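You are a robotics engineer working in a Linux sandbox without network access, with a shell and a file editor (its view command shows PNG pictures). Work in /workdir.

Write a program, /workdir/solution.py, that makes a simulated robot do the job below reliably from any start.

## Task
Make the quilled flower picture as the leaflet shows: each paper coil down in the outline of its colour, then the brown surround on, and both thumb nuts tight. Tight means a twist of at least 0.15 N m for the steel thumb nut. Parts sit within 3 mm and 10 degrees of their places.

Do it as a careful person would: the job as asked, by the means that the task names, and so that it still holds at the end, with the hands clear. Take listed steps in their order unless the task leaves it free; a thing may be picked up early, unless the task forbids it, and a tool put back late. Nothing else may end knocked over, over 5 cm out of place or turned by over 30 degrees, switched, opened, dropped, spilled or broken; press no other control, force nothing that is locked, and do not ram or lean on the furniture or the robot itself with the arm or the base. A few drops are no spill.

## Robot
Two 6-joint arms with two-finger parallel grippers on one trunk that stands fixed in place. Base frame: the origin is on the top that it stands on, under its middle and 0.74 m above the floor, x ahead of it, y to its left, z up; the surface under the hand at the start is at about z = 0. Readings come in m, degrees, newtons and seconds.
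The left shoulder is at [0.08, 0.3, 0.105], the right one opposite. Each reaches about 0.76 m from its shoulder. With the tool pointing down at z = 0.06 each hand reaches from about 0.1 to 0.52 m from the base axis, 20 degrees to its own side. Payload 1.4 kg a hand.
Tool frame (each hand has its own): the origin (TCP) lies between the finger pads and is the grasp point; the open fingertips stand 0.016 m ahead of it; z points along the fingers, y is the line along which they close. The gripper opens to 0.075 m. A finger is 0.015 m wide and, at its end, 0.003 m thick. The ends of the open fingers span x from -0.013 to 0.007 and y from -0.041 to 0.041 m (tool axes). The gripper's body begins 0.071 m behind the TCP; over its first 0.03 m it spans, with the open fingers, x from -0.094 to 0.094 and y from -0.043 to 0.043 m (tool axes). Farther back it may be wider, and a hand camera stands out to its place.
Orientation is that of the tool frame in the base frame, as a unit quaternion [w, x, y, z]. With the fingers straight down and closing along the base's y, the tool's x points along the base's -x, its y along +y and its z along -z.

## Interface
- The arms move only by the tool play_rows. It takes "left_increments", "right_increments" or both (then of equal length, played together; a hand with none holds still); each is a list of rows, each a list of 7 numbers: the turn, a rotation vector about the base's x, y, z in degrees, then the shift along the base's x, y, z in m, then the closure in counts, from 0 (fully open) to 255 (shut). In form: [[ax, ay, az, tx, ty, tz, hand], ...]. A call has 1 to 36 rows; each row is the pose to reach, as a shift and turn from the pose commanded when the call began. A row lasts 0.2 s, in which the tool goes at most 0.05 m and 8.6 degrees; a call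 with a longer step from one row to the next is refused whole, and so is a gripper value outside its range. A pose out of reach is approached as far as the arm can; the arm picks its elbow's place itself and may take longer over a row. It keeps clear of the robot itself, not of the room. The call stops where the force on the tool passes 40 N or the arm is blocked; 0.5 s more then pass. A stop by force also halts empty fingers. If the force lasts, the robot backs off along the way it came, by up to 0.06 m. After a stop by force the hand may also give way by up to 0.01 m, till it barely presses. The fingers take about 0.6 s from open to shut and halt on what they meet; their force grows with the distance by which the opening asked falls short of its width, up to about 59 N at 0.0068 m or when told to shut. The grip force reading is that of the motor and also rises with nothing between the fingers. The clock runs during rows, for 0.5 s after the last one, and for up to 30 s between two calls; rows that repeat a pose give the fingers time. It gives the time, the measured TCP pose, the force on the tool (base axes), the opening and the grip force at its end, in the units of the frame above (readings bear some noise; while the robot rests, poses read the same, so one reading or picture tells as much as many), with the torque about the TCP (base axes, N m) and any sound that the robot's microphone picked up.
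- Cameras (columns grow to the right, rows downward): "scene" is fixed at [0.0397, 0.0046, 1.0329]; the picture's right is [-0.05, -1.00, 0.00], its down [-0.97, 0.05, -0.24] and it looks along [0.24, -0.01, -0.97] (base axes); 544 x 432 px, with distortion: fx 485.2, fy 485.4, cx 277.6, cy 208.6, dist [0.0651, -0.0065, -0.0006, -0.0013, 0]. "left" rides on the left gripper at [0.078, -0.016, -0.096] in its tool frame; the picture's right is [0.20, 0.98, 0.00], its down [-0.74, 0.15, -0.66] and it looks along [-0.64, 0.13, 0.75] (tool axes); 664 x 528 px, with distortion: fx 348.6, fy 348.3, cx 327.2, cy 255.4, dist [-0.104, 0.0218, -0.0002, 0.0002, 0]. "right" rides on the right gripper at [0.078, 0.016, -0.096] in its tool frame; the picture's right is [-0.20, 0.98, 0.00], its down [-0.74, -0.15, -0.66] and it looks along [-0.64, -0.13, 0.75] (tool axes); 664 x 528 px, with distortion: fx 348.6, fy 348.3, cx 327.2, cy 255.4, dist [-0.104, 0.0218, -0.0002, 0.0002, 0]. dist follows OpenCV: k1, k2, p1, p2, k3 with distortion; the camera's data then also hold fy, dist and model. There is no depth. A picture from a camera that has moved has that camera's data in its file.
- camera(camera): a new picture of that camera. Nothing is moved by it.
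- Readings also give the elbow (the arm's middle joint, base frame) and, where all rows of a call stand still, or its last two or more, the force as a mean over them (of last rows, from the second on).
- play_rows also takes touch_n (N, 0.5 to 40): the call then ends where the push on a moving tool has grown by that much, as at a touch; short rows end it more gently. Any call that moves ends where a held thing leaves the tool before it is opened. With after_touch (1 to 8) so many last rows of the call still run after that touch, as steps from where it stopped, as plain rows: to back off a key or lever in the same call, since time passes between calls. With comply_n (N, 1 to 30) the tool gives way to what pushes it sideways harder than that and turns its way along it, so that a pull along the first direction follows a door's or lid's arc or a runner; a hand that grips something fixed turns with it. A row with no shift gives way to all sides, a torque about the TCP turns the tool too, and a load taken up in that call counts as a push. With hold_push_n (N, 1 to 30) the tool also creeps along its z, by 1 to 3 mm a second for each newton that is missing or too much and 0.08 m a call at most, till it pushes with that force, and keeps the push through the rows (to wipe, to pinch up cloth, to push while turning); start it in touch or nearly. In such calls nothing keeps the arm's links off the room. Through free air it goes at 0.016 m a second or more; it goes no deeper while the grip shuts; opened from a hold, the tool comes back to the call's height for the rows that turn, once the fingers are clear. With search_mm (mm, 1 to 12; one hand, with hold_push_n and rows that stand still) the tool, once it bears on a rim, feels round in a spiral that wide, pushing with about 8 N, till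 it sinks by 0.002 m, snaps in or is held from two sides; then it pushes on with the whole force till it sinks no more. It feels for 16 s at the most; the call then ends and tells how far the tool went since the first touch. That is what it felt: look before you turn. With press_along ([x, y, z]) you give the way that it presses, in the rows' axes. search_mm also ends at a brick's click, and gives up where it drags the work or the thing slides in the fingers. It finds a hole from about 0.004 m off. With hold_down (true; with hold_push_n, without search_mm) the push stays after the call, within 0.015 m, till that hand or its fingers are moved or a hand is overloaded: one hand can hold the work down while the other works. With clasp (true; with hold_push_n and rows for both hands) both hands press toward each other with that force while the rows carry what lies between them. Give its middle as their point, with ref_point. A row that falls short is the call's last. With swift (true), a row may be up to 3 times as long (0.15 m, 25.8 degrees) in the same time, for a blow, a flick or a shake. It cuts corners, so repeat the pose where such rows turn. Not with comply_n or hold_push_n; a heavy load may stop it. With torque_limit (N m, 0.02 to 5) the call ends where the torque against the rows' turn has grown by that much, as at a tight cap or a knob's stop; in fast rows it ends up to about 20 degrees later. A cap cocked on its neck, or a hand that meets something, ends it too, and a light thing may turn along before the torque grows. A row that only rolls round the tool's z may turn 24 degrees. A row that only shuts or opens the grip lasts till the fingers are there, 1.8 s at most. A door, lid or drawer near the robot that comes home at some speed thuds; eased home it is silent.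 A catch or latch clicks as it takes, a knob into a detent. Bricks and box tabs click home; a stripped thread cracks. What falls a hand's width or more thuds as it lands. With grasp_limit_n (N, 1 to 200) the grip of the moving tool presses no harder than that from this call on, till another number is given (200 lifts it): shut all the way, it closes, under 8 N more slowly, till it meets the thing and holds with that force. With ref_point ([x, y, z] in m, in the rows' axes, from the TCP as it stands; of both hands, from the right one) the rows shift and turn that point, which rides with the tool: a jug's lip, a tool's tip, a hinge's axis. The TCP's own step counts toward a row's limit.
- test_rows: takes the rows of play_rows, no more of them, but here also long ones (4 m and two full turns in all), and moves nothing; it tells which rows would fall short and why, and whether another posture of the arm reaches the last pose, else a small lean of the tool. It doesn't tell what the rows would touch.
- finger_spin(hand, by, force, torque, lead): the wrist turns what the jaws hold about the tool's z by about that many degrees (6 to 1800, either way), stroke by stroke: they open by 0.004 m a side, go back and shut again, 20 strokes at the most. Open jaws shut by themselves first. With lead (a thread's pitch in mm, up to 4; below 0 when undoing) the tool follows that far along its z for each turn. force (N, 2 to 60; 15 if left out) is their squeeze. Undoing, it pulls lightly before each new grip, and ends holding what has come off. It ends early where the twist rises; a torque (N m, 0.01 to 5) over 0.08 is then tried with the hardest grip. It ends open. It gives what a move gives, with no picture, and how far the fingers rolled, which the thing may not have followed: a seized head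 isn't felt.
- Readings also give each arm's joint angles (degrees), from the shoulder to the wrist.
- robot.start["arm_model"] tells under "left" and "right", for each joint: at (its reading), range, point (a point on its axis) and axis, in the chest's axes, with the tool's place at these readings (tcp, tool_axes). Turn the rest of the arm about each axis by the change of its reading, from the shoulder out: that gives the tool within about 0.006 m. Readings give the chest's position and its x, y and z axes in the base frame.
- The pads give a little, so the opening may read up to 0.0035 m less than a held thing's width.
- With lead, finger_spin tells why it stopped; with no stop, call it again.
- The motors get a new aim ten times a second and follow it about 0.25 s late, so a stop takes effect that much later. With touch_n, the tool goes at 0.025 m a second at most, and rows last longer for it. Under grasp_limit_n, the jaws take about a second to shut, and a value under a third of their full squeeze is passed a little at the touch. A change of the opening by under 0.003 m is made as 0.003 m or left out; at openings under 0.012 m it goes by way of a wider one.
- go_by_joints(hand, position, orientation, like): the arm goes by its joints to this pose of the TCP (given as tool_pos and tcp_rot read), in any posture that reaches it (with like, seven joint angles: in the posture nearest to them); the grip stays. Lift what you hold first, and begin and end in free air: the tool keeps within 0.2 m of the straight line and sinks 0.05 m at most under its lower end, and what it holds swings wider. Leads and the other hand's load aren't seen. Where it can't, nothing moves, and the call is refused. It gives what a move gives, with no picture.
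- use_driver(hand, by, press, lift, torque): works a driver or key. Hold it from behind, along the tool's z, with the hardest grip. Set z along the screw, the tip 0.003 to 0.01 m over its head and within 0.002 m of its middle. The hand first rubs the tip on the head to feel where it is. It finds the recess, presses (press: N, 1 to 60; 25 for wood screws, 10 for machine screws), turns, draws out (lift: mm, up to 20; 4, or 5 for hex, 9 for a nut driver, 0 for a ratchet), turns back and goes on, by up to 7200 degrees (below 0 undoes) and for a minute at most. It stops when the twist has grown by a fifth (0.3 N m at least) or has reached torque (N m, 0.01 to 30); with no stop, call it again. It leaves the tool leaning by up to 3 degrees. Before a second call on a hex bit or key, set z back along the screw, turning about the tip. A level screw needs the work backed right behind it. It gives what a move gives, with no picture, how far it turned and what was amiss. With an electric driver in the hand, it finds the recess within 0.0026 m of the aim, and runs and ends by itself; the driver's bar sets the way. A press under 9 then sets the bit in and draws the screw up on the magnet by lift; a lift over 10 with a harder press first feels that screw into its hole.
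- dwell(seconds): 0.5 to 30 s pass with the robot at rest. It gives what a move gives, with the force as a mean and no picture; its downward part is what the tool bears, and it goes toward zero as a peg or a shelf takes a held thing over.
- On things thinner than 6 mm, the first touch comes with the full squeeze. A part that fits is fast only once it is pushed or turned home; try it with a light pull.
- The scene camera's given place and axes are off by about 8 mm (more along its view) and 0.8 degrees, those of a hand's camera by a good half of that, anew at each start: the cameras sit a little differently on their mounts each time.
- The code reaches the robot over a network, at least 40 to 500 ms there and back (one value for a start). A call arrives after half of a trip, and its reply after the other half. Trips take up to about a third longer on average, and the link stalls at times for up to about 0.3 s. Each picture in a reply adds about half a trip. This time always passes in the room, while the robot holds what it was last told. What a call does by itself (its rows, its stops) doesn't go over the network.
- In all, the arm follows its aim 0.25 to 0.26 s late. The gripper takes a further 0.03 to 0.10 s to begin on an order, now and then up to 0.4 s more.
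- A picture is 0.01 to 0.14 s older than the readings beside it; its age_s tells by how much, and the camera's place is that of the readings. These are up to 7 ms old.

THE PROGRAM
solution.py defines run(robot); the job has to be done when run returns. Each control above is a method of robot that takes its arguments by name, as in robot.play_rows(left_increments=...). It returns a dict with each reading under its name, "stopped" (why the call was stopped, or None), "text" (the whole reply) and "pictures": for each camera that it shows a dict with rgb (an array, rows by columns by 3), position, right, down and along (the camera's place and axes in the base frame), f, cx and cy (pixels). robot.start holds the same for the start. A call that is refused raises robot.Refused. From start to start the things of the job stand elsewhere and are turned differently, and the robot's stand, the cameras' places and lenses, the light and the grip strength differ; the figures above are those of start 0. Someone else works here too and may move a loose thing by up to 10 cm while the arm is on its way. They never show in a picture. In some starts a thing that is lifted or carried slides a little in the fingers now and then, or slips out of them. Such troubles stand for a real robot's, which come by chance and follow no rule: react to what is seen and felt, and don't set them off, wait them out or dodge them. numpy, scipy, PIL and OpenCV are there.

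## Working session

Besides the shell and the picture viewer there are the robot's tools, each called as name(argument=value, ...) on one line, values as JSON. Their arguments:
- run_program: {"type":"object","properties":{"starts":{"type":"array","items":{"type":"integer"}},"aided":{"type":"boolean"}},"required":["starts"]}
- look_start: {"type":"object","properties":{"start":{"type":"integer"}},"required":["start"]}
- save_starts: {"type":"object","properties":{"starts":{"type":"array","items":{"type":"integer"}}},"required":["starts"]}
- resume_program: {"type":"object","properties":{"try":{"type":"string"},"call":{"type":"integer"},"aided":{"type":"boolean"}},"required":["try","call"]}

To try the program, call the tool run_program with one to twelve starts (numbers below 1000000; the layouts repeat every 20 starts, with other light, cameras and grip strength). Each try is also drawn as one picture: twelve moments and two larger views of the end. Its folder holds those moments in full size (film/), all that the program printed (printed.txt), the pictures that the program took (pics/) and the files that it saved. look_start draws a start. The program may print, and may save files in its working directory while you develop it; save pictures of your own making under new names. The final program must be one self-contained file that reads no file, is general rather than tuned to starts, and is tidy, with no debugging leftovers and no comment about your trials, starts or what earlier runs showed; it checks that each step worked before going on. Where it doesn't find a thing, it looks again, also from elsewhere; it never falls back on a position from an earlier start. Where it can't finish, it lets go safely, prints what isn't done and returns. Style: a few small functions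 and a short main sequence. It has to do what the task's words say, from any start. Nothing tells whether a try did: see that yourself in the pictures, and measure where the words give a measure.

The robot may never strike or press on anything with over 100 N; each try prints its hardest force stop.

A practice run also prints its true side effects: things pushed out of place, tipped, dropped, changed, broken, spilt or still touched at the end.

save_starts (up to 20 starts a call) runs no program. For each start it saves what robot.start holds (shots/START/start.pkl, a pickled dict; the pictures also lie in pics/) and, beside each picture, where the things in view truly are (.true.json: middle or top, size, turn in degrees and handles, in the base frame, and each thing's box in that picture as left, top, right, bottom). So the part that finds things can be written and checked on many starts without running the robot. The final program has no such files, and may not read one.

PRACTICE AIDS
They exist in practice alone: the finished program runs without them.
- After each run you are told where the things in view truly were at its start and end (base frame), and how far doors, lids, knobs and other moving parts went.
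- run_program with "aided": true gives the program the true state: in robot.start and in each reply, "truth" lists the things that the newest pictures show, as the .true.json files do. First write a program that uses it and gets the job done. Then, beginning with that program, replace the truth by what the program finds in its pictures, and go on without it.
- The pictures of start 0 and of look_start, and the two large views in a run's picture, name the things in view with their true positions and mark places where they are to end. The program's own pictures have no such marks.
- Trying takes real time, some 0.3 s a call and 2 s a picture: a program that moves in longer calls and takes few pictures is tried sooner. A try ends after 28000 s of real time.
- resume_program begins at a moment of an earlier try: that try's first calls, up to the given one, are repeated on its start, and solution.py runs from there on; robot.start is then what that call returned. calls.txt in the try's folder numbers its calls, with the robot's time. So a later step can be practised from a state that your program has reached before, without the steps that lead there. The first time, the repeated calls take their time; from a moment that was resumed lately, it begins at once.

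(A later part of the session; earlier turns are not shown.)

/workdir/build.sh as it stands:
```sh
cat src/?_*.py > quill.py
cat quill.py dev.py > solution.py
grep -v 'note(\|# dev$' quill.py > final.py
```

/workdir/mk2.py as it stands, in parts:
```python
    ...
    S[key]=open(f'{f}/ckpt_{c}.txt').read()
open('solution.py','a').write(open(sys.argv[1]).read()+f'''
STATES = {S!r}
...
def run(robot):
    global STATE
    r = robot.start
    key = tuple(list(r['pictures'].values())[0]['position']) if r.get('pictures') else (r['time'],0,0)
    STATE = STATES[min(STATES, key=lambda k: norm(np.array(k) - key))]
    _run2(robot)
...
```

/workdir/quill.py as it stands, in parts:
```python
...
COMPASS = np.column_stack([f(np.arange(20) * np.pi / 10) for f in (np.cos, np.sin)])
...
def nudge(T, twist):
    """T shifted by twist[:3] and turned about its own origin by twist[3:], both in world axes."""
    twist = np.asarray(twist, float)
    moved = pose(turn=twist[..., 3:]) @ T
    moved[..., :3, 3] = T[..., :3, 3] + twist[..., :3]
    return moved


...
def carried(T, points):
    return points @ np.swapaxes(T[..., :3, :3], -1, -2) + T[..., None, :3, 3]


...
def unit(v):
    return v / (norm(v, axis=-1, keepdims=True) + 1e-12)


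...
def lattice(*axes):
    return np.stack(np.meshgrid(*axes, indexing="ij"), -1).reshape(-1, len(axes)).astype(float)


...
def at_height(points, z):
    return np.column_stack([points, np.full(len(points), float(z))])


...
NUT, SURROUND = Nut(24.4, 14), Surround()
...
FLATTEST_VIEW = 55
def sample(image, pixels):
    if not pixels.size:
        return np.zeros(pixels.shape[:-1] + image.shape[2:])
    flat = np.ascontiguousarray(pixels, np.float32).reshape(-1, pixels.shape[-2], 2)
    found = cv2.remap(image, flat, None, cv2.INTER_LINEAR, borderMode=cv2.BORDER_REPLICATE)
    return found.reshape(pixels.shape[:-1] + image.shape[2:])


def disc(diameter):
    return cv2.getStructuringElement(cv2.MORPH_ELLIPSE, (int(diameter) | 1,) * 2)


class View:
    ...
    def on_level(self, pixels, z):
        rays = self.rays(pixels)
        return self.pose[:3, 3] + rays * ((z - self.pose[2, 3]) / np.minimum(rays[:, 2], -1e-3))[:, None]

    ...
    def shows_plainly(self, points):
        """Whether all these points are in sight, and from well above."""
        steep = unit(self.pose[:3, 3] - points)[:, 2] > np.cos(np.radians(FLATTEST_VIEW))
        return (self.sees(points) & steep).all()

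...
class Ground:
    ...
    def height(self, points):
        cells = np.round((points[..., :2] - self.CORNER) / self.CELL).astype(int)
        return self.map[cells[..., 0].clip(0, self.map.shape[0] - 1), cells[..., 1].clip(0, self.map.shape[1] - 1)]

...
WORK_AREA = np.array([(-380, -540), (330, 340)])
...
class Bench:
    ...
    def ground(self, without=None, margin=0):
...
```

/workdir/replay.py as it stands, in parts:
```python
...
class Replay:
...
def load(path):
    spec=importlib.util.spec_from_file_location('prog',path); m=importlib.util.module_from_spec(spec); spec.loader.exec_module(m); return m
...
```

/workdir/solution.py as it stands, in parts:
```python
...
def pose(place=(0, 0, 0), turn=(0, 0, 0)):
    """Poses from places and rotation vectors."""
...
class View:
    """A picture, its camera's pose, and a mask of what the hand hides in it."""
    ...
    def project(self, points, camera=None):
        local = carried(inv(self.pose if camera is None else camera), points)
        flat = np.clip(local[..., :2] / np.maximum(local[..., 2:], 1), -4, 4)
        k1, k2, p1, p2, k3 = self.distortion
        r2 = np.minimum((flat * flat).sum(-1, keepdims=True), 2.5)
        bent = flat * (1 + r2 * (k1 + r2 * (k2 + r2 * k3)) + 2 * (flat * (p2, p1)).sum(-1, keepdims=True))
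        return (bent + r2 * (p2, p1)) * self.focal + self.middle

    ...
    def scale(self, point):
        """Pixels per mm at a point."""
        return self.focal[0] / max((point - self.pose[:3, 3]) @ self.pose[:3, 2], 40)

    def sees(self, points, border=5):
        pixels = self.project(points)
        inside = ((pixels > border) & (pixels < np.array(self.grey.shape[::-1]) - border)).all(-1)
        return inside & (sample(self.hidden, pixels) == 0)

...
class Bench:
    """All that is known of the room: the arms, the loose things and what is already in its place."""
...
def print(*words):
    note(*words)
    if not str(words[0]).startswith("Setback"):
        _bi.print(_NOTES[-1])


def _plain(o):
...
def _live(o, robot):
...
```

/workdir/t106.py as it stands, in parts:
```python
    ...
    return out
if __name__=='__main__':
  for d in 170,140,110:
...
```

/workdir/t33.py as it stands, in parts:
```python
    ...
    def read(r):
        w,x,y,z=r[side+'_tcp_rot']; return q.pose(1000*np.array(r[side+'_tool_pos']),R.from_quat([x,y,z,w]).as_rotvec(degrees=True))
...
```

View /workdir/v/a.png

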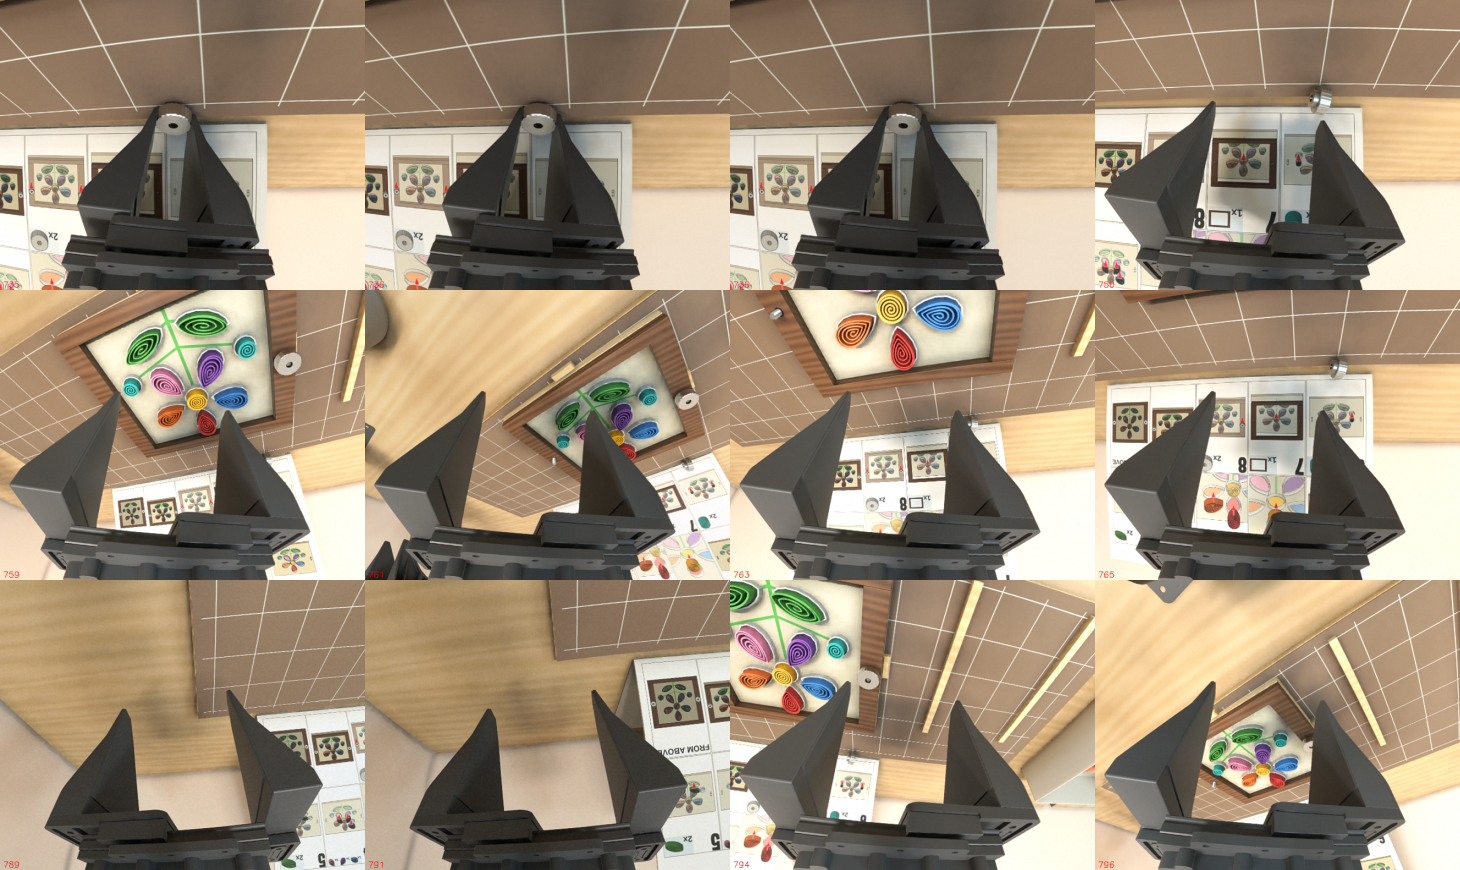

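```bash
cd /workdir && cat mk2.py; cat > t108.py <<'E'
import pickle,numpy as np, sys, replay, io, contextlib, cv2
f='runs/036_start1001'
m=replay.load(f+'/solution.py'); r=replay.Replay(f,930); keep=[]
look=m.Bench.look; scene=m.Bench.scene
def lk(self,arm):
    v=look(self,arm)
    if r.i>737: keep.append((r.i,r.files[r.i],{k:x for k,x in r.entries[r.i][2]['pictures'][arm.side].items()},v.pose.copy(),v.tint,np.packbits(v.hidden)))
    global B; B=self
    return v
m.Bench.look=lk
try:
    with contextlib.redirect_stdout(io.StringIO()): m.run(r)
except replay.Done: pass
pickle.dump((keep,m._plain(B)),open('pk/side.pkl','wb'))
E
python t108.py; cat > t109.py <<'E'
import pickle,numpy as np,cv2,replay
np.set_printoptions(suppress=True,precision=2,linewidth=200)
m=replay.load('solution.py'); m.note=lambda *a:None
keep,B=pickle.load(open('pk/side.pkl','rb'))
class R: start={}
b=m._live(B,R())
def view(k):
    i,fn,d,T,tint,h=k; v=m.View(dict(d,rgb=cv2.imread(fn)[...,::-1]),tint); v.pose=T; v.hidden=np.unpackbits(h).reshape(v.grey.shape).copy(); return v
P=np.array([202,73,28.5])
if __name__=='__main__':
  ims=[]
  for k in keep[:70]:
    v=view(k)
    if v.sees(P[None],12).all() and v.scale(P)>.9:
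        u=v.project(P[None])[0]; s=v.scale(P)*50
        M=np.array([[200/s,0,100-u[0]*200/s],[0,200/s,100-u[1]*200/s]])
        a=cv2.warpAffine(v.rgb,M,(200,200),flags=cv2.INTER_CUBIC).clip(0,255).astype(np.uint8); c=cv2.warpAffine(np.linalg.norm(v.chroma,axis=-1),M,(200,200)); e=cv2.warpAffine(v.edges,M,(200,200))
        cv2.putText(a,f'{k[0]} {v.scale(P):.1f}',(2,14),0,.5,(255,0,0))
        g=lambda x:np.repeat(x.clip(0,255).astype(np.uint8)[...,None],3,2)
        ims.append(np.vstack([a,g(c*800),g((e+1.4)*80)]))
  cv2.imwrite('v/a.png',np.hstack(ims[:8])[...,::-1]); print(len(ims))
E
python t109.py
```

```text
# mk2.py exp.py folder:call ...
import sys,pickle,os
os.system('sh build.sh')
S={}
for a in sys.argv[2:]:
    f,c=a.split(':'); f='runs/'+f; r=pickle.load(open(f+'/log.pkl','rb'))[int(c)][2]
    key=tuple(list(r['pictures'].values())[0]['position']) if r.get('pictures') else (r['time'],0,0)
    S[key]=open(f'{f}/ckpt_{c}.txt').read()
open('solution.py','a').write(open(sys.argv[1]).read()+f'''
STATES = {S!r}
_run2 = run
def run(robot):
    global STATE
    r = robot.start
    key = tuple(list(r['pictures'].values())[0]['position']) if r.get('pictures') else (r['time'],0,0)
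    STATE = STATES[min(STATES, key=lambda k: norm(np.array(k) - key))]
    _run2(robot)
''')
21
```

View /workdir/v/a.png

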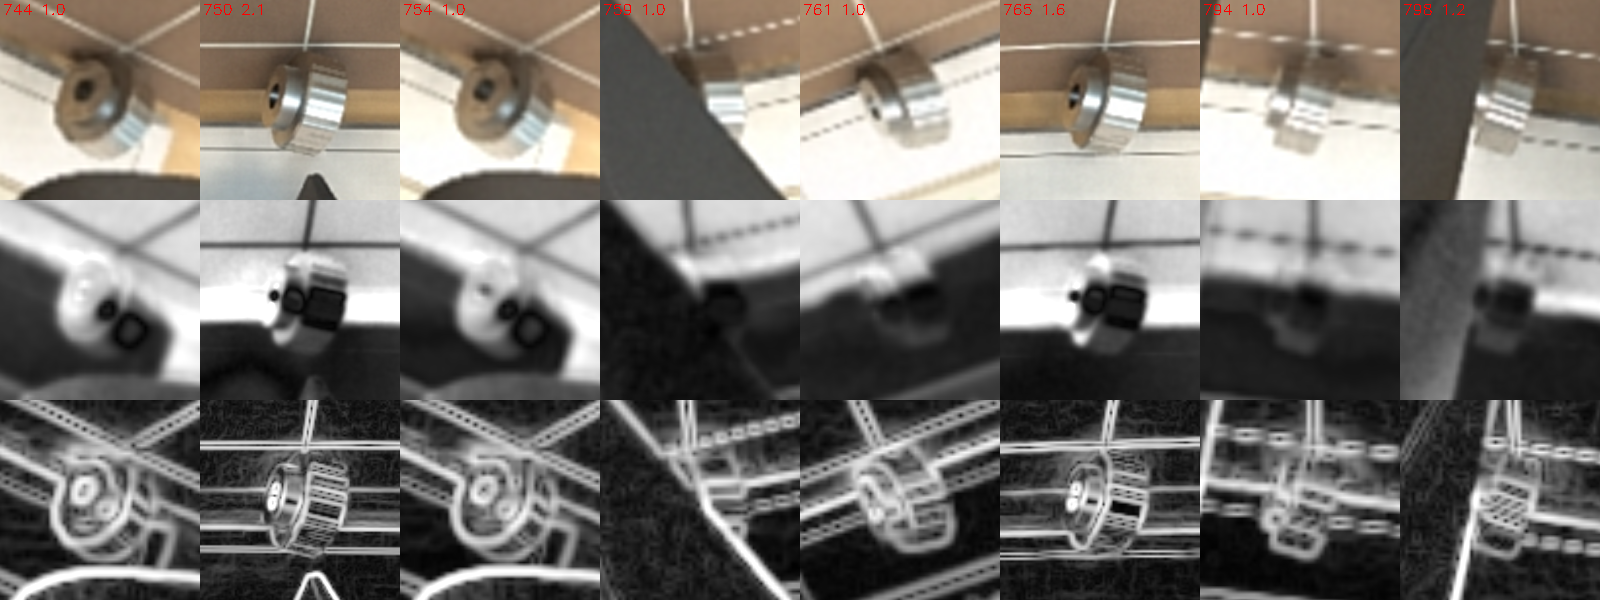

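```bash
cd /workdir && cat > rim.py <<'E'
def nut_edges():
    """A nut's edges: points, the way they run, and the normals of the two faces that meet there."""
    out, along = at_height(COMPASS, 0), at_height(COMPASS[:, ::-1] * (-1, 1), 0)
    up = np.tile(Z, (len(out), 1))
    rings = [(12.2 * out + TOP * Z, along, out, up), (12.2 * out + UNDER * Z, along, out, -up), (COLLAR * out - 7 * Z, along, -up, -up)]
    holes = [((3.2 * out + 7 * side * Z)[::2], along[::2], side * up[::2], side * up[::2]) for side in (1, -1)]
    knurl = [(12.2 * out + z * Z, up, out, out) for z in (0, 4)]
    return np.hstack(rings + holes + knurl)
TOP,UNDER,COLLAR=7,-3,7

def grain(view):
    """The way that the edges run at each pixel, as a complex number of twice their angle; vivid things are left out."""
    slope = cv2.Sobel(view.grey, -1, 1, 0) + 1j * cv2.Sobel(view.grey, -1, 0, 1)
    doubled = -slope ** 2
    parts = cv2.GaussianBlur(np.dstack([doubled.real, doubled.imag, np.abs(doubled)]), (0, 0), BLUR)
    return parts[..., :2] / (parts[..., 2:] + SOFT) * (view.vividness < .6)[..., None]
BLUR,SOFT=1.,.1

def rim_scores(view, field, T):
    points, runs, *normals = nut_edges()
    eyes = (inv(T) @ view.pose)[:, None, :3, 3] - points
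    shown = np.max([(eyes * normal).sum(-1) for normal in normals], 0) > 0
    pixels, ahead = (view.project(carried(T, points + step * runs)) for step in (0, .2))
    x, y = np.moveaxis(unit(ahead - pixels), -1, 0)
    match = (sample(field, pixels) * np.dstack([x * x - y * y, 2 * x * y])).sum(-1)
    return (match * shown).sum(1) / shown.sum(1)

def nut_on_rim(view, ground, centre, radius, debug=None):
    field = grain(view).astype(np.float32)
    xs, ys = (np.arange(-r, r, 4.) + c for c, r in zip(centre[:2], np.broadcast_to(radius, 2)))
    spots = at_height(lattice(xs, ys), 0).reshape(len(xs), len(ys), 3)
    spots[..., 2] = ground.height(spots) + NUT.width / 2
    size = round(20 * view.scale(view.on_level(view.middle * (1, .5), 25)[0]))
    mixed = cv2.blur(norm(field, axis=-1), (size, size)) - norm(cv2.blur(field, (size, size)), axis=-1)
    busy = sample(mixed, view.project(spots)) * view.shows_plainly(spots[:, :, None] + 10 * np.vstack([AXES, -AXES])) * (spots[..., 2] < 60)
    peaks = (busy == cv2.dilate(busy, disc(5))) & (busy > .05)
    best = 0, None
    for spot in spots[peaks][np.argsort(-busy[peaks])[:10]]:
        T = pose(spot, 90 * Y)
        for shift, turn in (np.arange(-8, 9, 2), np.arange(0, 360, 20)), (np.arange(-1.5, 1.6, .5), np.arange(-15, 16, 3)):
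            poses = nudge(T, lattice(shift, shift, [0], [0], [0], turn))
            scores = rim_scores(view, field, poses)
            T = poses[scores.argmax()]
        if debug is not None: debug.append((scores.max(), T, sample(mixed, view.project(spot[None]))[0]))
        best = max(best, (scores.max(), T), key=lambda found: found[0])
    return best
def _sp(self, points):
    steep = unit(self.pose[:3, 3] - points)[..., 2] > np.cos(np.radians(FLATTEST_VIEW))
    return (self.sees(points) & steep).all(-1)
View.shows_plainly=_sp
E
cat > t110.py <<'E'
from t109 import *
import time
exec(open('rim.py').read(),vars(m))
g=b.ground(); ims=[]; t0=time.time(); seen=set()
for k in keep[:36]:
    v=view(k); d=[]; m.nut_on_rim(v,g,m.WORK_AREA.mean(0),np.ptp(m.WORK_AREA,axis=0)/2,d)
    near=[x for x in d if np.linalg.norm(x[1][:3,3]-P)<15]; far=[x for x in d if np.linalg.norm(x[1][:3,3]-P)>=15]
    s=f"{k[0]} n{len(d)} "
    if v.sees(P[None]).all(): s+=f"vis{int(v.shows_plainly(P[None]))} "
    if near:
        x=max(near,key=lambda x:x[0]); s+=f"TRUE {x[0]:.2f} busy {x[2]:.2f} {x[1][:3,3]} ax {np.degrees(np.arctan2(x[1][1,2],x[1][0,2])):.0f} "
        u=v.project(P[None])[0]; sc=v.scale(P)*40; M=np.array([[400/sc,0,200-u[0]*400/sc],[0,400/sc,200-u[1]*400/sc]])
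        a=cv2.warpAffine(v.rgb,M,(400,400),flags=cv2.INTER_CUBIC).clip(0,255).astype(np.uint8)
        for p in v.project(m.carried(x[1],m.nut_edges()[0][:80]))@M[:,:2].T+M[:,2]: cv2.circle(a,tuple(int(z) for z in p),2,(255,0,0),-1)
        ims.append(a)
    if far: x=max(far,key=lambda x:x[0]); s+=f"false {x[0]:.2f} busy {x[2]:.2f} {x[1][:3,3].round()}"
    print(s)
print(time.time()-t0); cv2.imwrite('v/a.png',np.hstack(ims[:4])[...,::-1])
E
python t110.py
```

```text
Traceback (most recent call last):
  File "/workdir/t110.py", line 6, in <module>
    v=view(k); d=[]; m.nut_on_rim(v,g,m.WORK_AREA.mean(0),np.ptp(m.WORK_AREA,axis=0)/2,d)
                     ~~~~~~~~~~~~^^^^^^^^^^^^^^^^^^^^^^^^^^^^^^^^^^^^^^^^^^^^^^^^^^^^^^^^
  File "<string>", line 35, in nut_on_rim
  File "<string>", line 49, in _sp
  File "/workdir/solution.py", line 350, in sees
    return inside & (sample(self.hidden, pixels) == 0)
                     ~~~~~~^^^^^^^^^^^^^^^^^^^^^
  File "/workdir/solution.py", line 287, in sample
    found = cv2.remap(image, flat, None, cv2.INTER_LINEAR, borderMode=cv2.BORDER_REPLICATE)
cv2.error: OpenCV(4.12.0) /io/opencv/modules/imgproc/src/imgwarp.cpp:1713: error: (-215:Assertion failed) dst.cols < SHRT_MAX && dst.rows < SHRT_MAX && src.cols < SHRT_MAX && src.rows < SHRT_MAX in function 'remap'
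```

View /workdir/v/a.png

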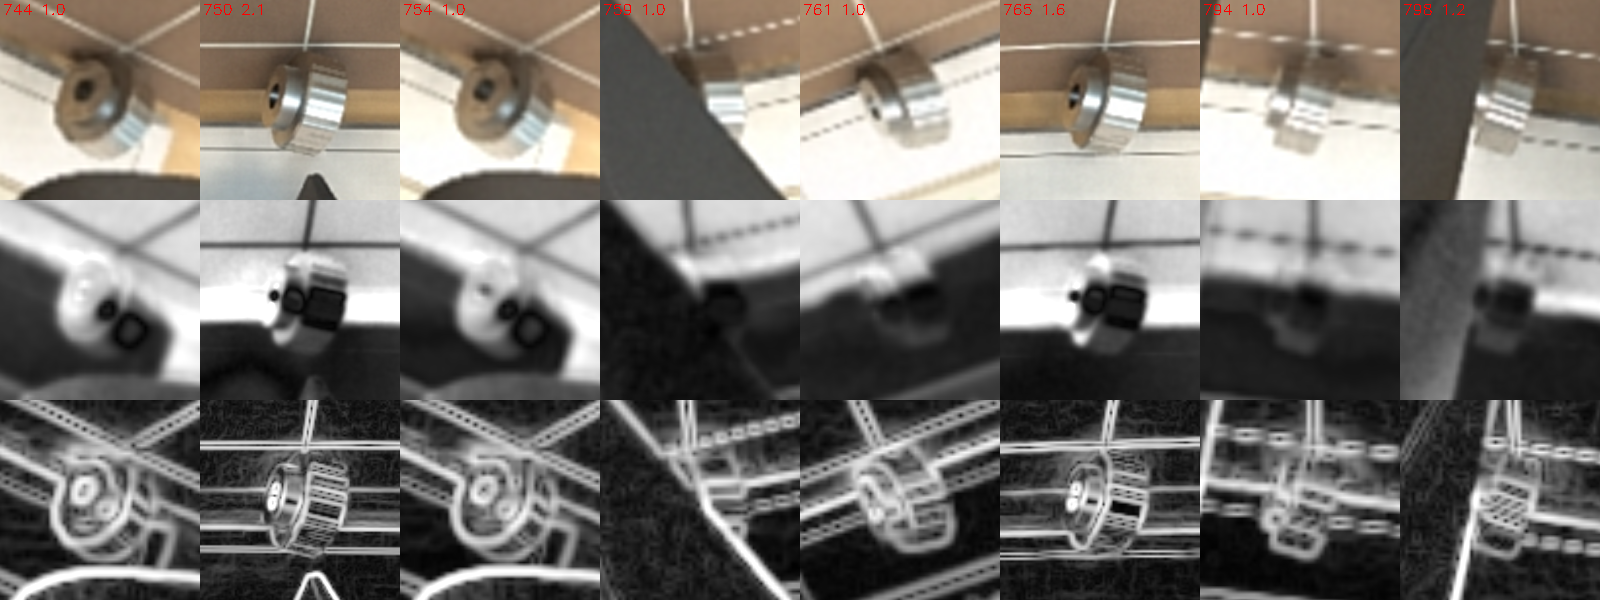

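```bash
cd /workdir && sed -i 's/view.shows_plainly(spots\[:, :, None\] + 10 \* np.vstack(\[AXES, -AXES\]))/view.shows_plainly(spots + 10 * np.vstack([AXES, -AXES])[:, None, None]).all(0)/; s/return (self.sees(points) & steep).all(-1)/return self.sees(points) \& steep/' rim.py && sed -i 's/int(v.shows_plainly(P\[None\]))/int(v.shows_plainly(P[None])[0])/' t110.py && python t110.py
```

```text
742 n10 false 0.45 busy 0.33 [ -62. -172.   28.]
744 n10 vis0 false 0.51 busy 0.37 [-16. -36.  57.]
747 n10 false 0.42 busy 0.35 [   1. -150.   28.]
750 n10 vis1 TRUE 0.37 busy 0.40 [202.5  73.   28.2] ax 74 false 0.47 busy 0.33 [242.  43.  28.]
752 n10 false 0.39 busy 0.34 [ -60. -182.   28.]
754 n10 vis0 false 0.51 busy 0.36 [-16. -36.  57.]
757 n10 false 0.41 busy 0.34 [   1. -150.   28.]
759 n10 vis0 false 0.39 busy 0.40 [-68. -11.  47.]
761 n10 vis0 false 0.37 busy 0.41 [ 10. 106.  52.]
763 n10 false 0.44 busy 0.38 [127.  18.  28.]
765 n10 vis1 TRUE 0.37 busy 0.47 [201.5  77.5  28.2] ax -100 false 0.50 busy 0.66 [248. -37.  44.]
767 n10 false 0.44 busy 0.53 [ -0. -94.  52.]
769 n10 false 0.36 busy 0.53 [  1. -92.  52.]
771 n10 false 0.35 busy 0.40 [134. -68.  28.]
773 n10 false 0.52 busy 0.50 [231. -39.  36.]
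777 n10 false 0.50 busy 0.38 [ -66. -332.   28.]
779 n10 vis0 false 0.40 busy 0.40 [ -22. -334.   28.]
781 n10 vis0 false 0.48 busy 0.37 [ 154. -320.   28.]
783 n10 false 0.48 busy 0.39 [ 128. -332.   28.]
785 n10 false 0.44 busy 0.29 [ 102. -372.   28.]
787 n10 false 0.48 busy 0.38 [ -56. -368.   28.]
789 n10 false 0.42 busy 0.36 [ 146. -371.   28.]
791 n10 false 0.43 busy 0.36 [ 184. -398.   28.]
794 n10 vis0 false 0.47 busy 0.46 [-21. 112.  52.]
796 n10 false 0.55 busy 0.42 [-98. 196.  28.]
798 n10 vis1 false 0.48 busy 0.38 [ 34. 132.  28.]
800 n10 vis1 TRUE 0.45 busy 0.37 [201.5  73.   28.2] ax 74 false 0.52 busy 0.37 [218.  68.  12.]
802 n10 false 0.51 busy 0.44 [ 43. 218.  28.]
804 n10 false 0.50 busy 0.42 [-22. 232.  28.]
806 n10 false 0.50 busy 0.39 [127. 218.  28.]
808 n10 false 0.49 busy 0.35 [172. 218.  28.]
810 n10 false 0.46 busy 0.33 [ -62. -182.   28.]
812 n10 vis0 false 0.48 busy 0.37 [-16. -38.  57.]
815 n10 false 0.41 busy 0.34 [   1. -150.   28.]
817 n10 vis0 false 0.41 busy 0.40 [-66. -11.  47.]
819 n10 vis0 false 0.38 busy 0.40 [ 10. 106.  52.]
26.328030109405518
```

View /workdir/v/a.png

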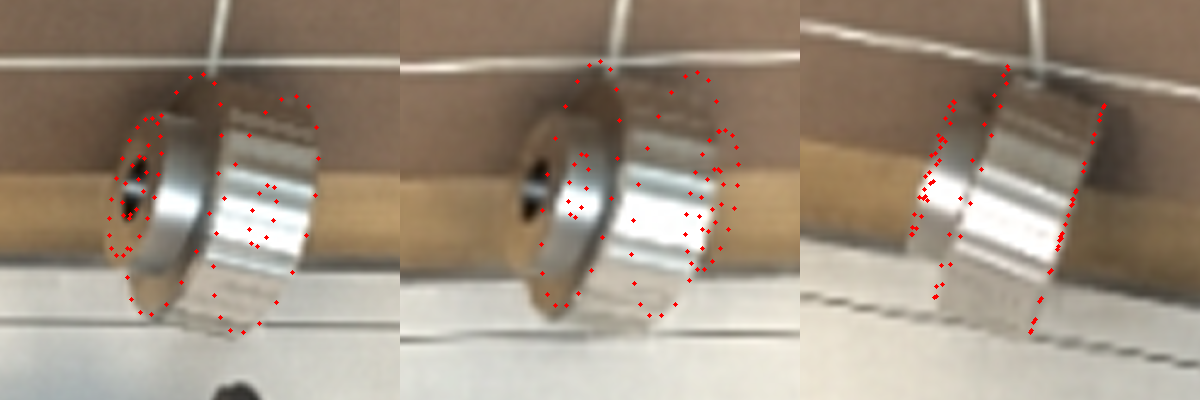

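```bash
cd /workdir && cp final_v1.py solution.py && cat build.sh && wc -l src/*.py && cat src/e_bench.py
```

```text
cat src/?_*.py > quill.py
cat quill.py dev.py > solution.py
grep -v 'note(\|# dev$' quill.py > final.py
  274 src/a_geometry.py
  221 src/b_vision.py
  303 src/c_arm.py
  198 src/d_things.py
  339 src/e_bench.py
  161 src/f_plan.py
  396 src/g_acts.py
 1892 total
# ---------------------------------------------------------------- the bench

LEAFLET_FOOT, LEAFLET_WIDTH, LEAFLET_SLOPE = 230, 420, 2.0
WORK_AREA = np.array([(-380, -540), (330, 340)])
SEARCH_SPOTS = [(x, y) for y in (0, -140, -280, -420, 140, 280) for x in (-40, -150, 70, 180)]
COUNTS = Counter([place.colour for place in FLOWER + NUTS] + ["brown"])


class Bench:
    """All that is known of the room: the arms, the loose things and what is already in its place."""

    def __init__(self, robot, tried):
        self.robot, self.things, self.placed, self.tried = robot, [], {}, tried
        self.panel, self.tint = pose(), np.zeros(2)
        readings = robot.dwell(seconds=.5)
        self.arms = [Arm(robot, side, readings) for side in ("left", "right")]
        self.camera, self.base = self.sight_from_above() or (None, self.sight_by_hand())
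        for arm in self.arms:
            arm.stand_at(self.base)
        self.map_fixtures(-450, 450)

    def sight_from_above(self):
        """The poses of the scene camera and the robot's base; None if that camera stands too low or shows no flower."""
        for radius in 280, 220, 160, None:
            view = View(self.robot.camera(camera="scene")["pictures"]["scene"])
            if slant(view.pose, -Z) > FLATTEST_VIEW:
                return None
            camera = find_flower(view)
            if camera is not None:
                base = camera @ inv(view.pose)
                return camera, about(Z, yaw_of(base)) @ pose(-np.r_[inv(base)[:2, 3], 0])
            for arm in self.arms if radius else []:
                arm.travel(arm.root @ pose((radius, 0, 30)) @ DOWN, Ground())
        return None

    def sight_by_hand(self):
        """The pose of the robot's base, from a picture of the flower by a hand that goes over the table."""
        arm = self.arms[0]
        for radius, swing in lattice((270, 330, 210), (-35, -55, -15)):
            attempt(arm.travel, arm.root @ about(Z, swing) @ pose((radius, 0, 60)) @ about(Y, -15) @ DOWN, Ground())
            view = arm.picture()
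            camera = find_flower(view)
            if camera is not None:
                return pose(-np.r_[(view.pose @ inv(camera) @ HOME)[:2, 3], 0])
        raise Setback("the flower is not in sight")

    def map_fixtures(self, leaflet_right, leaflet_left):
        self.fixed = ground = Ground()
        ground.add(BOARD, BOARD_TOP)
        ground.add(PANEL, PANEL_TOP)
        for part in rectangle(-114, 114, -20, 20), rectangle(-20, 20, -124, 124):
            ground.add(part, 25)
        for place in FLOWER:
            ground.add(rim_of(place, 3, 0), RIM_TOP)
        for stud in STUDS:
            ground.add(stud + 3.5 * COMPASS, STUD_TOP)
        for y in RACK[1, 3] + np.array([-75, 75]):
            ground.add(rectangle(-105, 105, y - 6, y + 6), BATTEN_TOP)
        for x in range(0, 134, 4):
            ground.add(rectangle(LEAFLET_FOOT + x, 440, leaflet_right, leaflet_left), 8 + LEAFLET_SLOPE * x)
        ground.add(self.base[:2, 3] + 60 * COMPASS, 400)
        for arm in self.arms:
            ground.add(arm.root[:2, 3] + 48 * COMPASS, 400)
            ground.add(carried(arm.root, at_height(rectangle(-44, 44, -110, 110), 0)), 60)
        ground.add(rectangle(-600, 600, -950, -620), 600)
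        ground.add(rectangle(440, 600, -950, 950), 600)
        ground.add(rectangle(-200, 600, 450, 950), 105)

    def ground(self, without=None, margin=0):
        ground = Ground()
        ground.map[:] = self.fixed.map
        for place in FLOWER if margin else []:
            ground.add(rim_of(place, 3, 0), RIM_TOP + margin, margin)
        for thing in self.things + list(self.placed.values()):
            for part in [] if thing is without else thing.shape.parts:
                part = carried(thing.pose, part)
                ground.add(part, part[:, 2].max(), margin and margin + 2 * thing.rough)
        return ground

    def park(self, arm):
        """Folds an arm out to its side, as far as there is room."""
        if not arm.parked:
            tools = arm.root @ about(Z, arm.outward * np.arange(75, -1, -15)) @ pose((180, 0, 50)) @ DOWN
            ground = self.ground()
            free = ground.clearance(tools, hand(FULL_OPENING)) > 0
            arm.travel(tools[free.argmax() if free.any() else -1], ground)
            arm.parked = True

    def take(self, arm=None):
        """Parks all arms but this one."""
        for other in self.arms:
            if other is not arm:
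                self.park(other)
        return arm

    @property
    def landmarks(self):
        marks = PANEL_MARKS.copy()
        marks[:, :3] = carried(self.panel, marks[:, :3])
        return np.vstack([GRID_MARKS, marks])

    def look(self, arm):
        """A picture that updates the hand's pose and that of the panel, which has some play in its holder."""
        view, ground = arm.picture(), self.ground()
        arm.locate_camera(view, self.landmarks, ground)
        fit = track_thing(view, in_sight(PANEL_MARKS, view, ground, 220), self.panel,
                          spread((.5, .5, 0), (0, 0, .3)), 2, view.log[..., 2], 3)
        if fit.found.sum() > 50 and fit.found.mean() > .6:
            self.panel = fit.pose
        return view

    def scene(self):
        view = View(self.robot.camera(camera="scene")["pictures"]["scene"], self.tint)
        view.pose = self.camera
        for arm in self.arms:
            joints = np.array(links(arm.root, arm.joints))[:, :3, 3]
            for i, radius in (2, 55), (3, 55), (4, 95):
                view.cover(view.hidden, joints[i:i + 2], radius * view.scale(joints[i]))
            view.cover(view.hidden, carried(arm.tool, hand(FULL_OPENING)), 3)
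        return view

    def match_board(self, view, reach):
        """Fits the scene camera's pose to the board's landmarks."""
        return track(view.log[..., 2], lambda T, points: view.project(points, T),
                     in_sight(self.landmarks, view, self.ground(), 2000), view.pose, spread(15, 1.5), reach)

    def check_board(self, view):
        """Makes sure that the flower or at least the board's grid shows where it was measured."""
        camera = find_flower(view)
        if camera is not None and norm(view.on_level(view.project(HOME[None, :3, 3], camera), HOME[2, 3])[0, :2]) > 12:
            fit = self.match_board(view, 1)
            note("  board", fit.found.mean(), fit.score)
            if fit.found.mean() < .3:
                raise Lost("the board has moved")

    def board_tint(self, view):
        """A camera's colour cast, from the bare board in its picture."""
        points = at_height(lattice(np.arange(-80, 200, 12.5), np.arange(-387, 150, 12.5)), BOARD_TOP)
        points = points[view.sees(points) & ~self.ground().hides(points, view.pose[:3, 3])]
        return np.median(sample(view.chroma, view.project(points)), 0) - BOARD_CHROMA if len(points) > 20 else 0

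    def measure_scene_camera(self):
        """Fixes the scene camera's pose and colour cast."""
        self.take()
        view = self.scene()
        self.camera = view.pose = self.match_board(view, 6).pose
        self.tint = self.tint + self.board_tint(view)

    def take_stock(self, views):
        """Finds where the leaflet stands and what lies about."""
        ys = np.arange(-500, 500, 2.)
        sheet = np.array([[(LEAFLET_FOOT + 6 + z / LEAFLET_SLOPE, y, z) for y in ys] for z in range(0, 90, 3)])
        white = np.max([view.white(sheet).mean(0) for view in views], 0)
        middle = ys[np.convolve(np.minimum(white, .15), np.ones(LEAFLET_WIDTH // 2), "same").argmax()]
        note("leaflet", middle)
        self.map_fixtures(middle - LEAFLET_WIDTH / 2 - 12, middle + LEAFLET_WIDTH / 2 + 12)
        for view in views:
            self.survey(view, SHAPES)

    def go_see(self, spot, distance, yaw=0.0, arms=None, opening=FULL_OPENING):
        """Points a hand at a spot, turned by about yaw from straight out; gives the arm that does it."""
        choices, ground, options = lattice(yaw + np.arange(-90, 91, 15), np.arange(0, 46, 5)), self.ground(), []
        for arm in arms or self.arms:
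            out = spot - arm.root[:3, 3]
            tools = (pose(spot, np.degrees(np.arctan2(out[1], out[0])) * Z) @ about(Y, -choices[:, 1])
                     @ about(Z, choices[:, 0]) @ DOWN @ pose((-10, 0, -distance)))
            costs = effort(arm, tools, ground, FULL_OPENING) + np.abs(choices - (yaw, 0)) @ (.2, .6) + 8 * arm.parked
            options.append((costs.min(), arm, tools[costs.argmin()]))
        cost, arm, tool = min(options, key=lambda option: option[0])
        if cost == np.inf:
            raise Setback("that spot can't be looked at")
        self.take(arm).travel(tool, ground, opening)
        return arm

    def sweep(self):
        """Hand pictures of one part of the table after another."""
        for spot in at_height(np.array(SEARCH_SPOTS), BOARD_TOP):
            arm = attempt(self.go_see, spot, 125)
            if arm:
                yield self.look(arm)

    def calibrate(self, arm):
        """Looks at the flower from several sides until the hand knows its fingers and its place."""
        fingers = places = 0
        for yaw, distance, opening in ((0, 150, 75), (60, 130, 45), (-60, 110, 30), (30, 170, 60), (-30, 120, 50)):
            self.go_see(np.array([-10, 0, PANEL_TOP]), distance, yaw, [arm], opening)
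            view = arm.picture()
            fingers += arm.measure_mount(view)
            camera = None if places else find_flower(view)
            if places or camera is not None:
                start = None if places else camera @ inv(arm.mount)
                located = arm.locate_camera(view, self.landmarks, self.ground(), start)
                arm.tint = arm.tint + located * self.board_tint(view)
                places += located
            if fingers >= 2 and places >= 3:
                break
        return fingers > 0 and places > 0

    # ---- loose things

    def occupied(self, view, place):
        """Whether a close picture shows a coil that hides part of its outline's rim."""
        rim = view.project(carried(self.panel, rim_of(place, 2.2, RIM_TOP)))
        hidden = sample(view.coloured(place.colour), rim).mean()
        return view.scale(place.pose[:3, 3]) > 1.4 and view.sees(place.pose[None, :3, 3], 30).all() and hidden > .1

    def painted(self, view, colour):
        """A mask of the panel's own patches of a colour, and of coils that are in place."""
        mask = np.zeros_like(view.hidden)
        for place in FLOWER:
            if place.colour == colour and not self.occupied(view, place):
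                view.cover(mask, np.vstack([rim_of(place, 1.5, z) for z in (PANEL_TOP, RIM_TOP)]), 1)
        for thing in self.placed.values():
            view.cover(mask, thing.corners, 2)
        for stem in STEMS if colour == "green" else []:
            view.cover(mask, at_height(np.array(stem), PANEL_TOP), 1 + 2 * view.scale(np.zeros(3)))
        return mask

    def in_work_area(self, spot):
        inside = (WORK_AREA[0] < spot[:2]).all() and (spot[:2] < WORK_AREA[1]).all()
        return inside and spot[2] < (62 if spot[0] < LEAFLET_FOOT else 15)

    def coil_blobs(self, view, colour, scale):
        """Blobs of a colour that may be a loose coil, with their places, and a mask of what can't be told."""
        unknown = self.painted(view, colour) | view.hidden
        found = []
        for blob in blobs(view.coloured(colour) & ~unknown, 1 + 3.5 * scale):
            spot = self.fixed.hit(view, blob.mean(0), 10)
            size = len(blob) / view.scale(spot) ** 2 / (SHAPES[colour].length * SHAPES[colour].width)
            vivid = np.percentile(sample(view.vividness, blob), 85) > 1.3 * HUES[colour][2]
            if self.in_work_area(spot) and .25 < size < 4 and vivid:
                found.append((blob, spot))
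        unknown[[0, -1]] = unknown[:, [0, -1]] = 1
        return found, unknown

    def loose(self, colour):
        return [thing for thing in self.things if thing.colour == colour]

    def wanted(self, colour):
        """How many parts of a colour are not yet in their places."""
        return COUNTS[colour] - sum(place.colour == colour for place in self.placed)

    def sightings(self, view, colour):
        """Poses of the loose things of a colour that a picture shows, the clearest first."""
        if colour == "brown":
            return [T for T in [find_surround(view)] if T is not None]
        if colour == "steel":
            frames = [HOME] + [thing.pose for thing in self.loose("brown")]
            holes = carried(np.array(frames), SURROUND.feet).reshape(-1, 3)
            spots = nut_faces(view, self.fixed, np.r_[WORK_AREA.mean(0), 30], np.ptp(WORK_AREA, axis=0) / 2)
            return [pose(spot) for spot in spots
                    if self.in_work_area(spot) and norm((holes - spot)[:, :2], axis=1).min() > 9]
        found, unknown = self.coil_blobs(view, colour, view.scale(view.on_level(view.middle, 25)[0]))
        fits = [fit_coil(view, SHAPES[colour], blob, unknown, self.fixed) for blob, _ in found]
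        return [T for _, T in sorted(fits, key=lambda fit: fit[0])]

    def survey(self, view, colours):
        """Adds what a picture newly shows; only a plain sight of a thing overrules what is known."""
        for colour in colours:
            count, known = self.wanted(colour), self.loose(colour)
            seen = [next((thing for thing in known if apart(thing.pose, T) < 14), Thing(colour, T))
                    for T in (self.sightings(view, colour) if count else [])]
            plain = [thing for thing in seen if view.shows_plainly(thing.corners)]
            others = [thing for thing in self.things if thing not in known]
            self.things = others + list(dict.fromkeys(plain + known + seen))[:count]

    def fit_near(self, view, thing):
        """The pose of a thing that lies about where it was, or None."""
        was, ground = thing.pose, self.ground(thing)
        if thing.shape is SURROUND:
            return fit_surround(view, ground, was)
        if thing.shape is NUT:
            return fit_nut(view, ground, was)
        for place in FLOWER:
            if place.colour == thing.colour and apart(place.pose, was) < 12:
                T = fit_place(view, thing.shape, self.panel @ place.pose)[0]
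                if T is not None:
                    return T
        found, unknown = self.coil_blobs(view, thing.colour, view.scale(was[:3, 3]))
        close = [blob for blob, spot in found if apart(pose(spot), was) < 30]
        if not close:
            return None
        T = fit_coil(view, thing.shape, max(close, key=len), unknown, ground, was[:3, 2])[1]
        corners = carried(T, thing.shape.corners)
        sunk = min(ground.height(corners).min(), PANEL_TOP) - corners[:, 2].min()
        return along_ray(T, view.pose, sunk if sunk > 1.5 else 0)

    def observe(self, arm, thing):
        """Takes a close look at a thing; it is forgotten if it isn't about where it was."""
        T = self.fit_near(self.look(arm), thing)
        if T is None:
            self.things.remove(thing)
            raise Setback(f"the {thing.colour} part is not where it was")
        thing.pose, thing.rough = T, False

    def find(self, colour, home):
        """The loose thing of a colour nearest to home; looks again with the arms away, and with the hands."""
        if self.camera is not None:
            if len(self.loose(colour)) < self.wanted(colour):
                self.take()
            view = self.scene()
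            self.check_board(view)
            self.survey(view, [other for other in SHAPES if other != "brown" or colour == "brown"])
        for view in [] if self.loose(colour) else self.sweep():
            self.survey(view, [colour])
            if self.loose(colour):
                break
        if not self.loose(colour):
            raise Setback(f"no {colour} part is in sight")
        return min(self.loose(colour), key=lambda thing: apart(thing.pose, home))

    def inspect(self, place):
        """Looks what is in a place and tells whether it sits as it should.

        A coil takes two views that agree, as one that is up on its rim can look right from one side."""
        found, missing = None, 1 if place.shape is NUT else 2
        for yaw in 0, 70, -70:
            view = self.look(self.go_see(place.pose[:3, 3], 55, yaw))
            T, good = fit_place(view, place.shape, self.panel @ place.pose)
            note("inspect", place.colour, good, None if T is None else gap(self.panel @ place.pose, T)[:3], None if T is None else slant(T))
            if T is None and found is None and place.shape is not NUT and self.occupied(view, place):
                T = raised(place.pose, place.shape.depth)
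            if T is not None and not (good and found is not None):
                found = T
            missing -= good
            if not missing:
                break
        sits = not missing
        self.placed.pop(place, None)
        if found is not None:
            same = [thing for thing in self.loose(place.colour) if apart(thing.pose, found) <= 16]
            self.things = [thing for thing in self.things if thing not in same]
            if sits:
                self.placed[place] = Thing(place.colour, self.panel @ place.pose, rough=False)
            else:
                self.things.insert(0, Thing(place.colour, found))
        return sits
```

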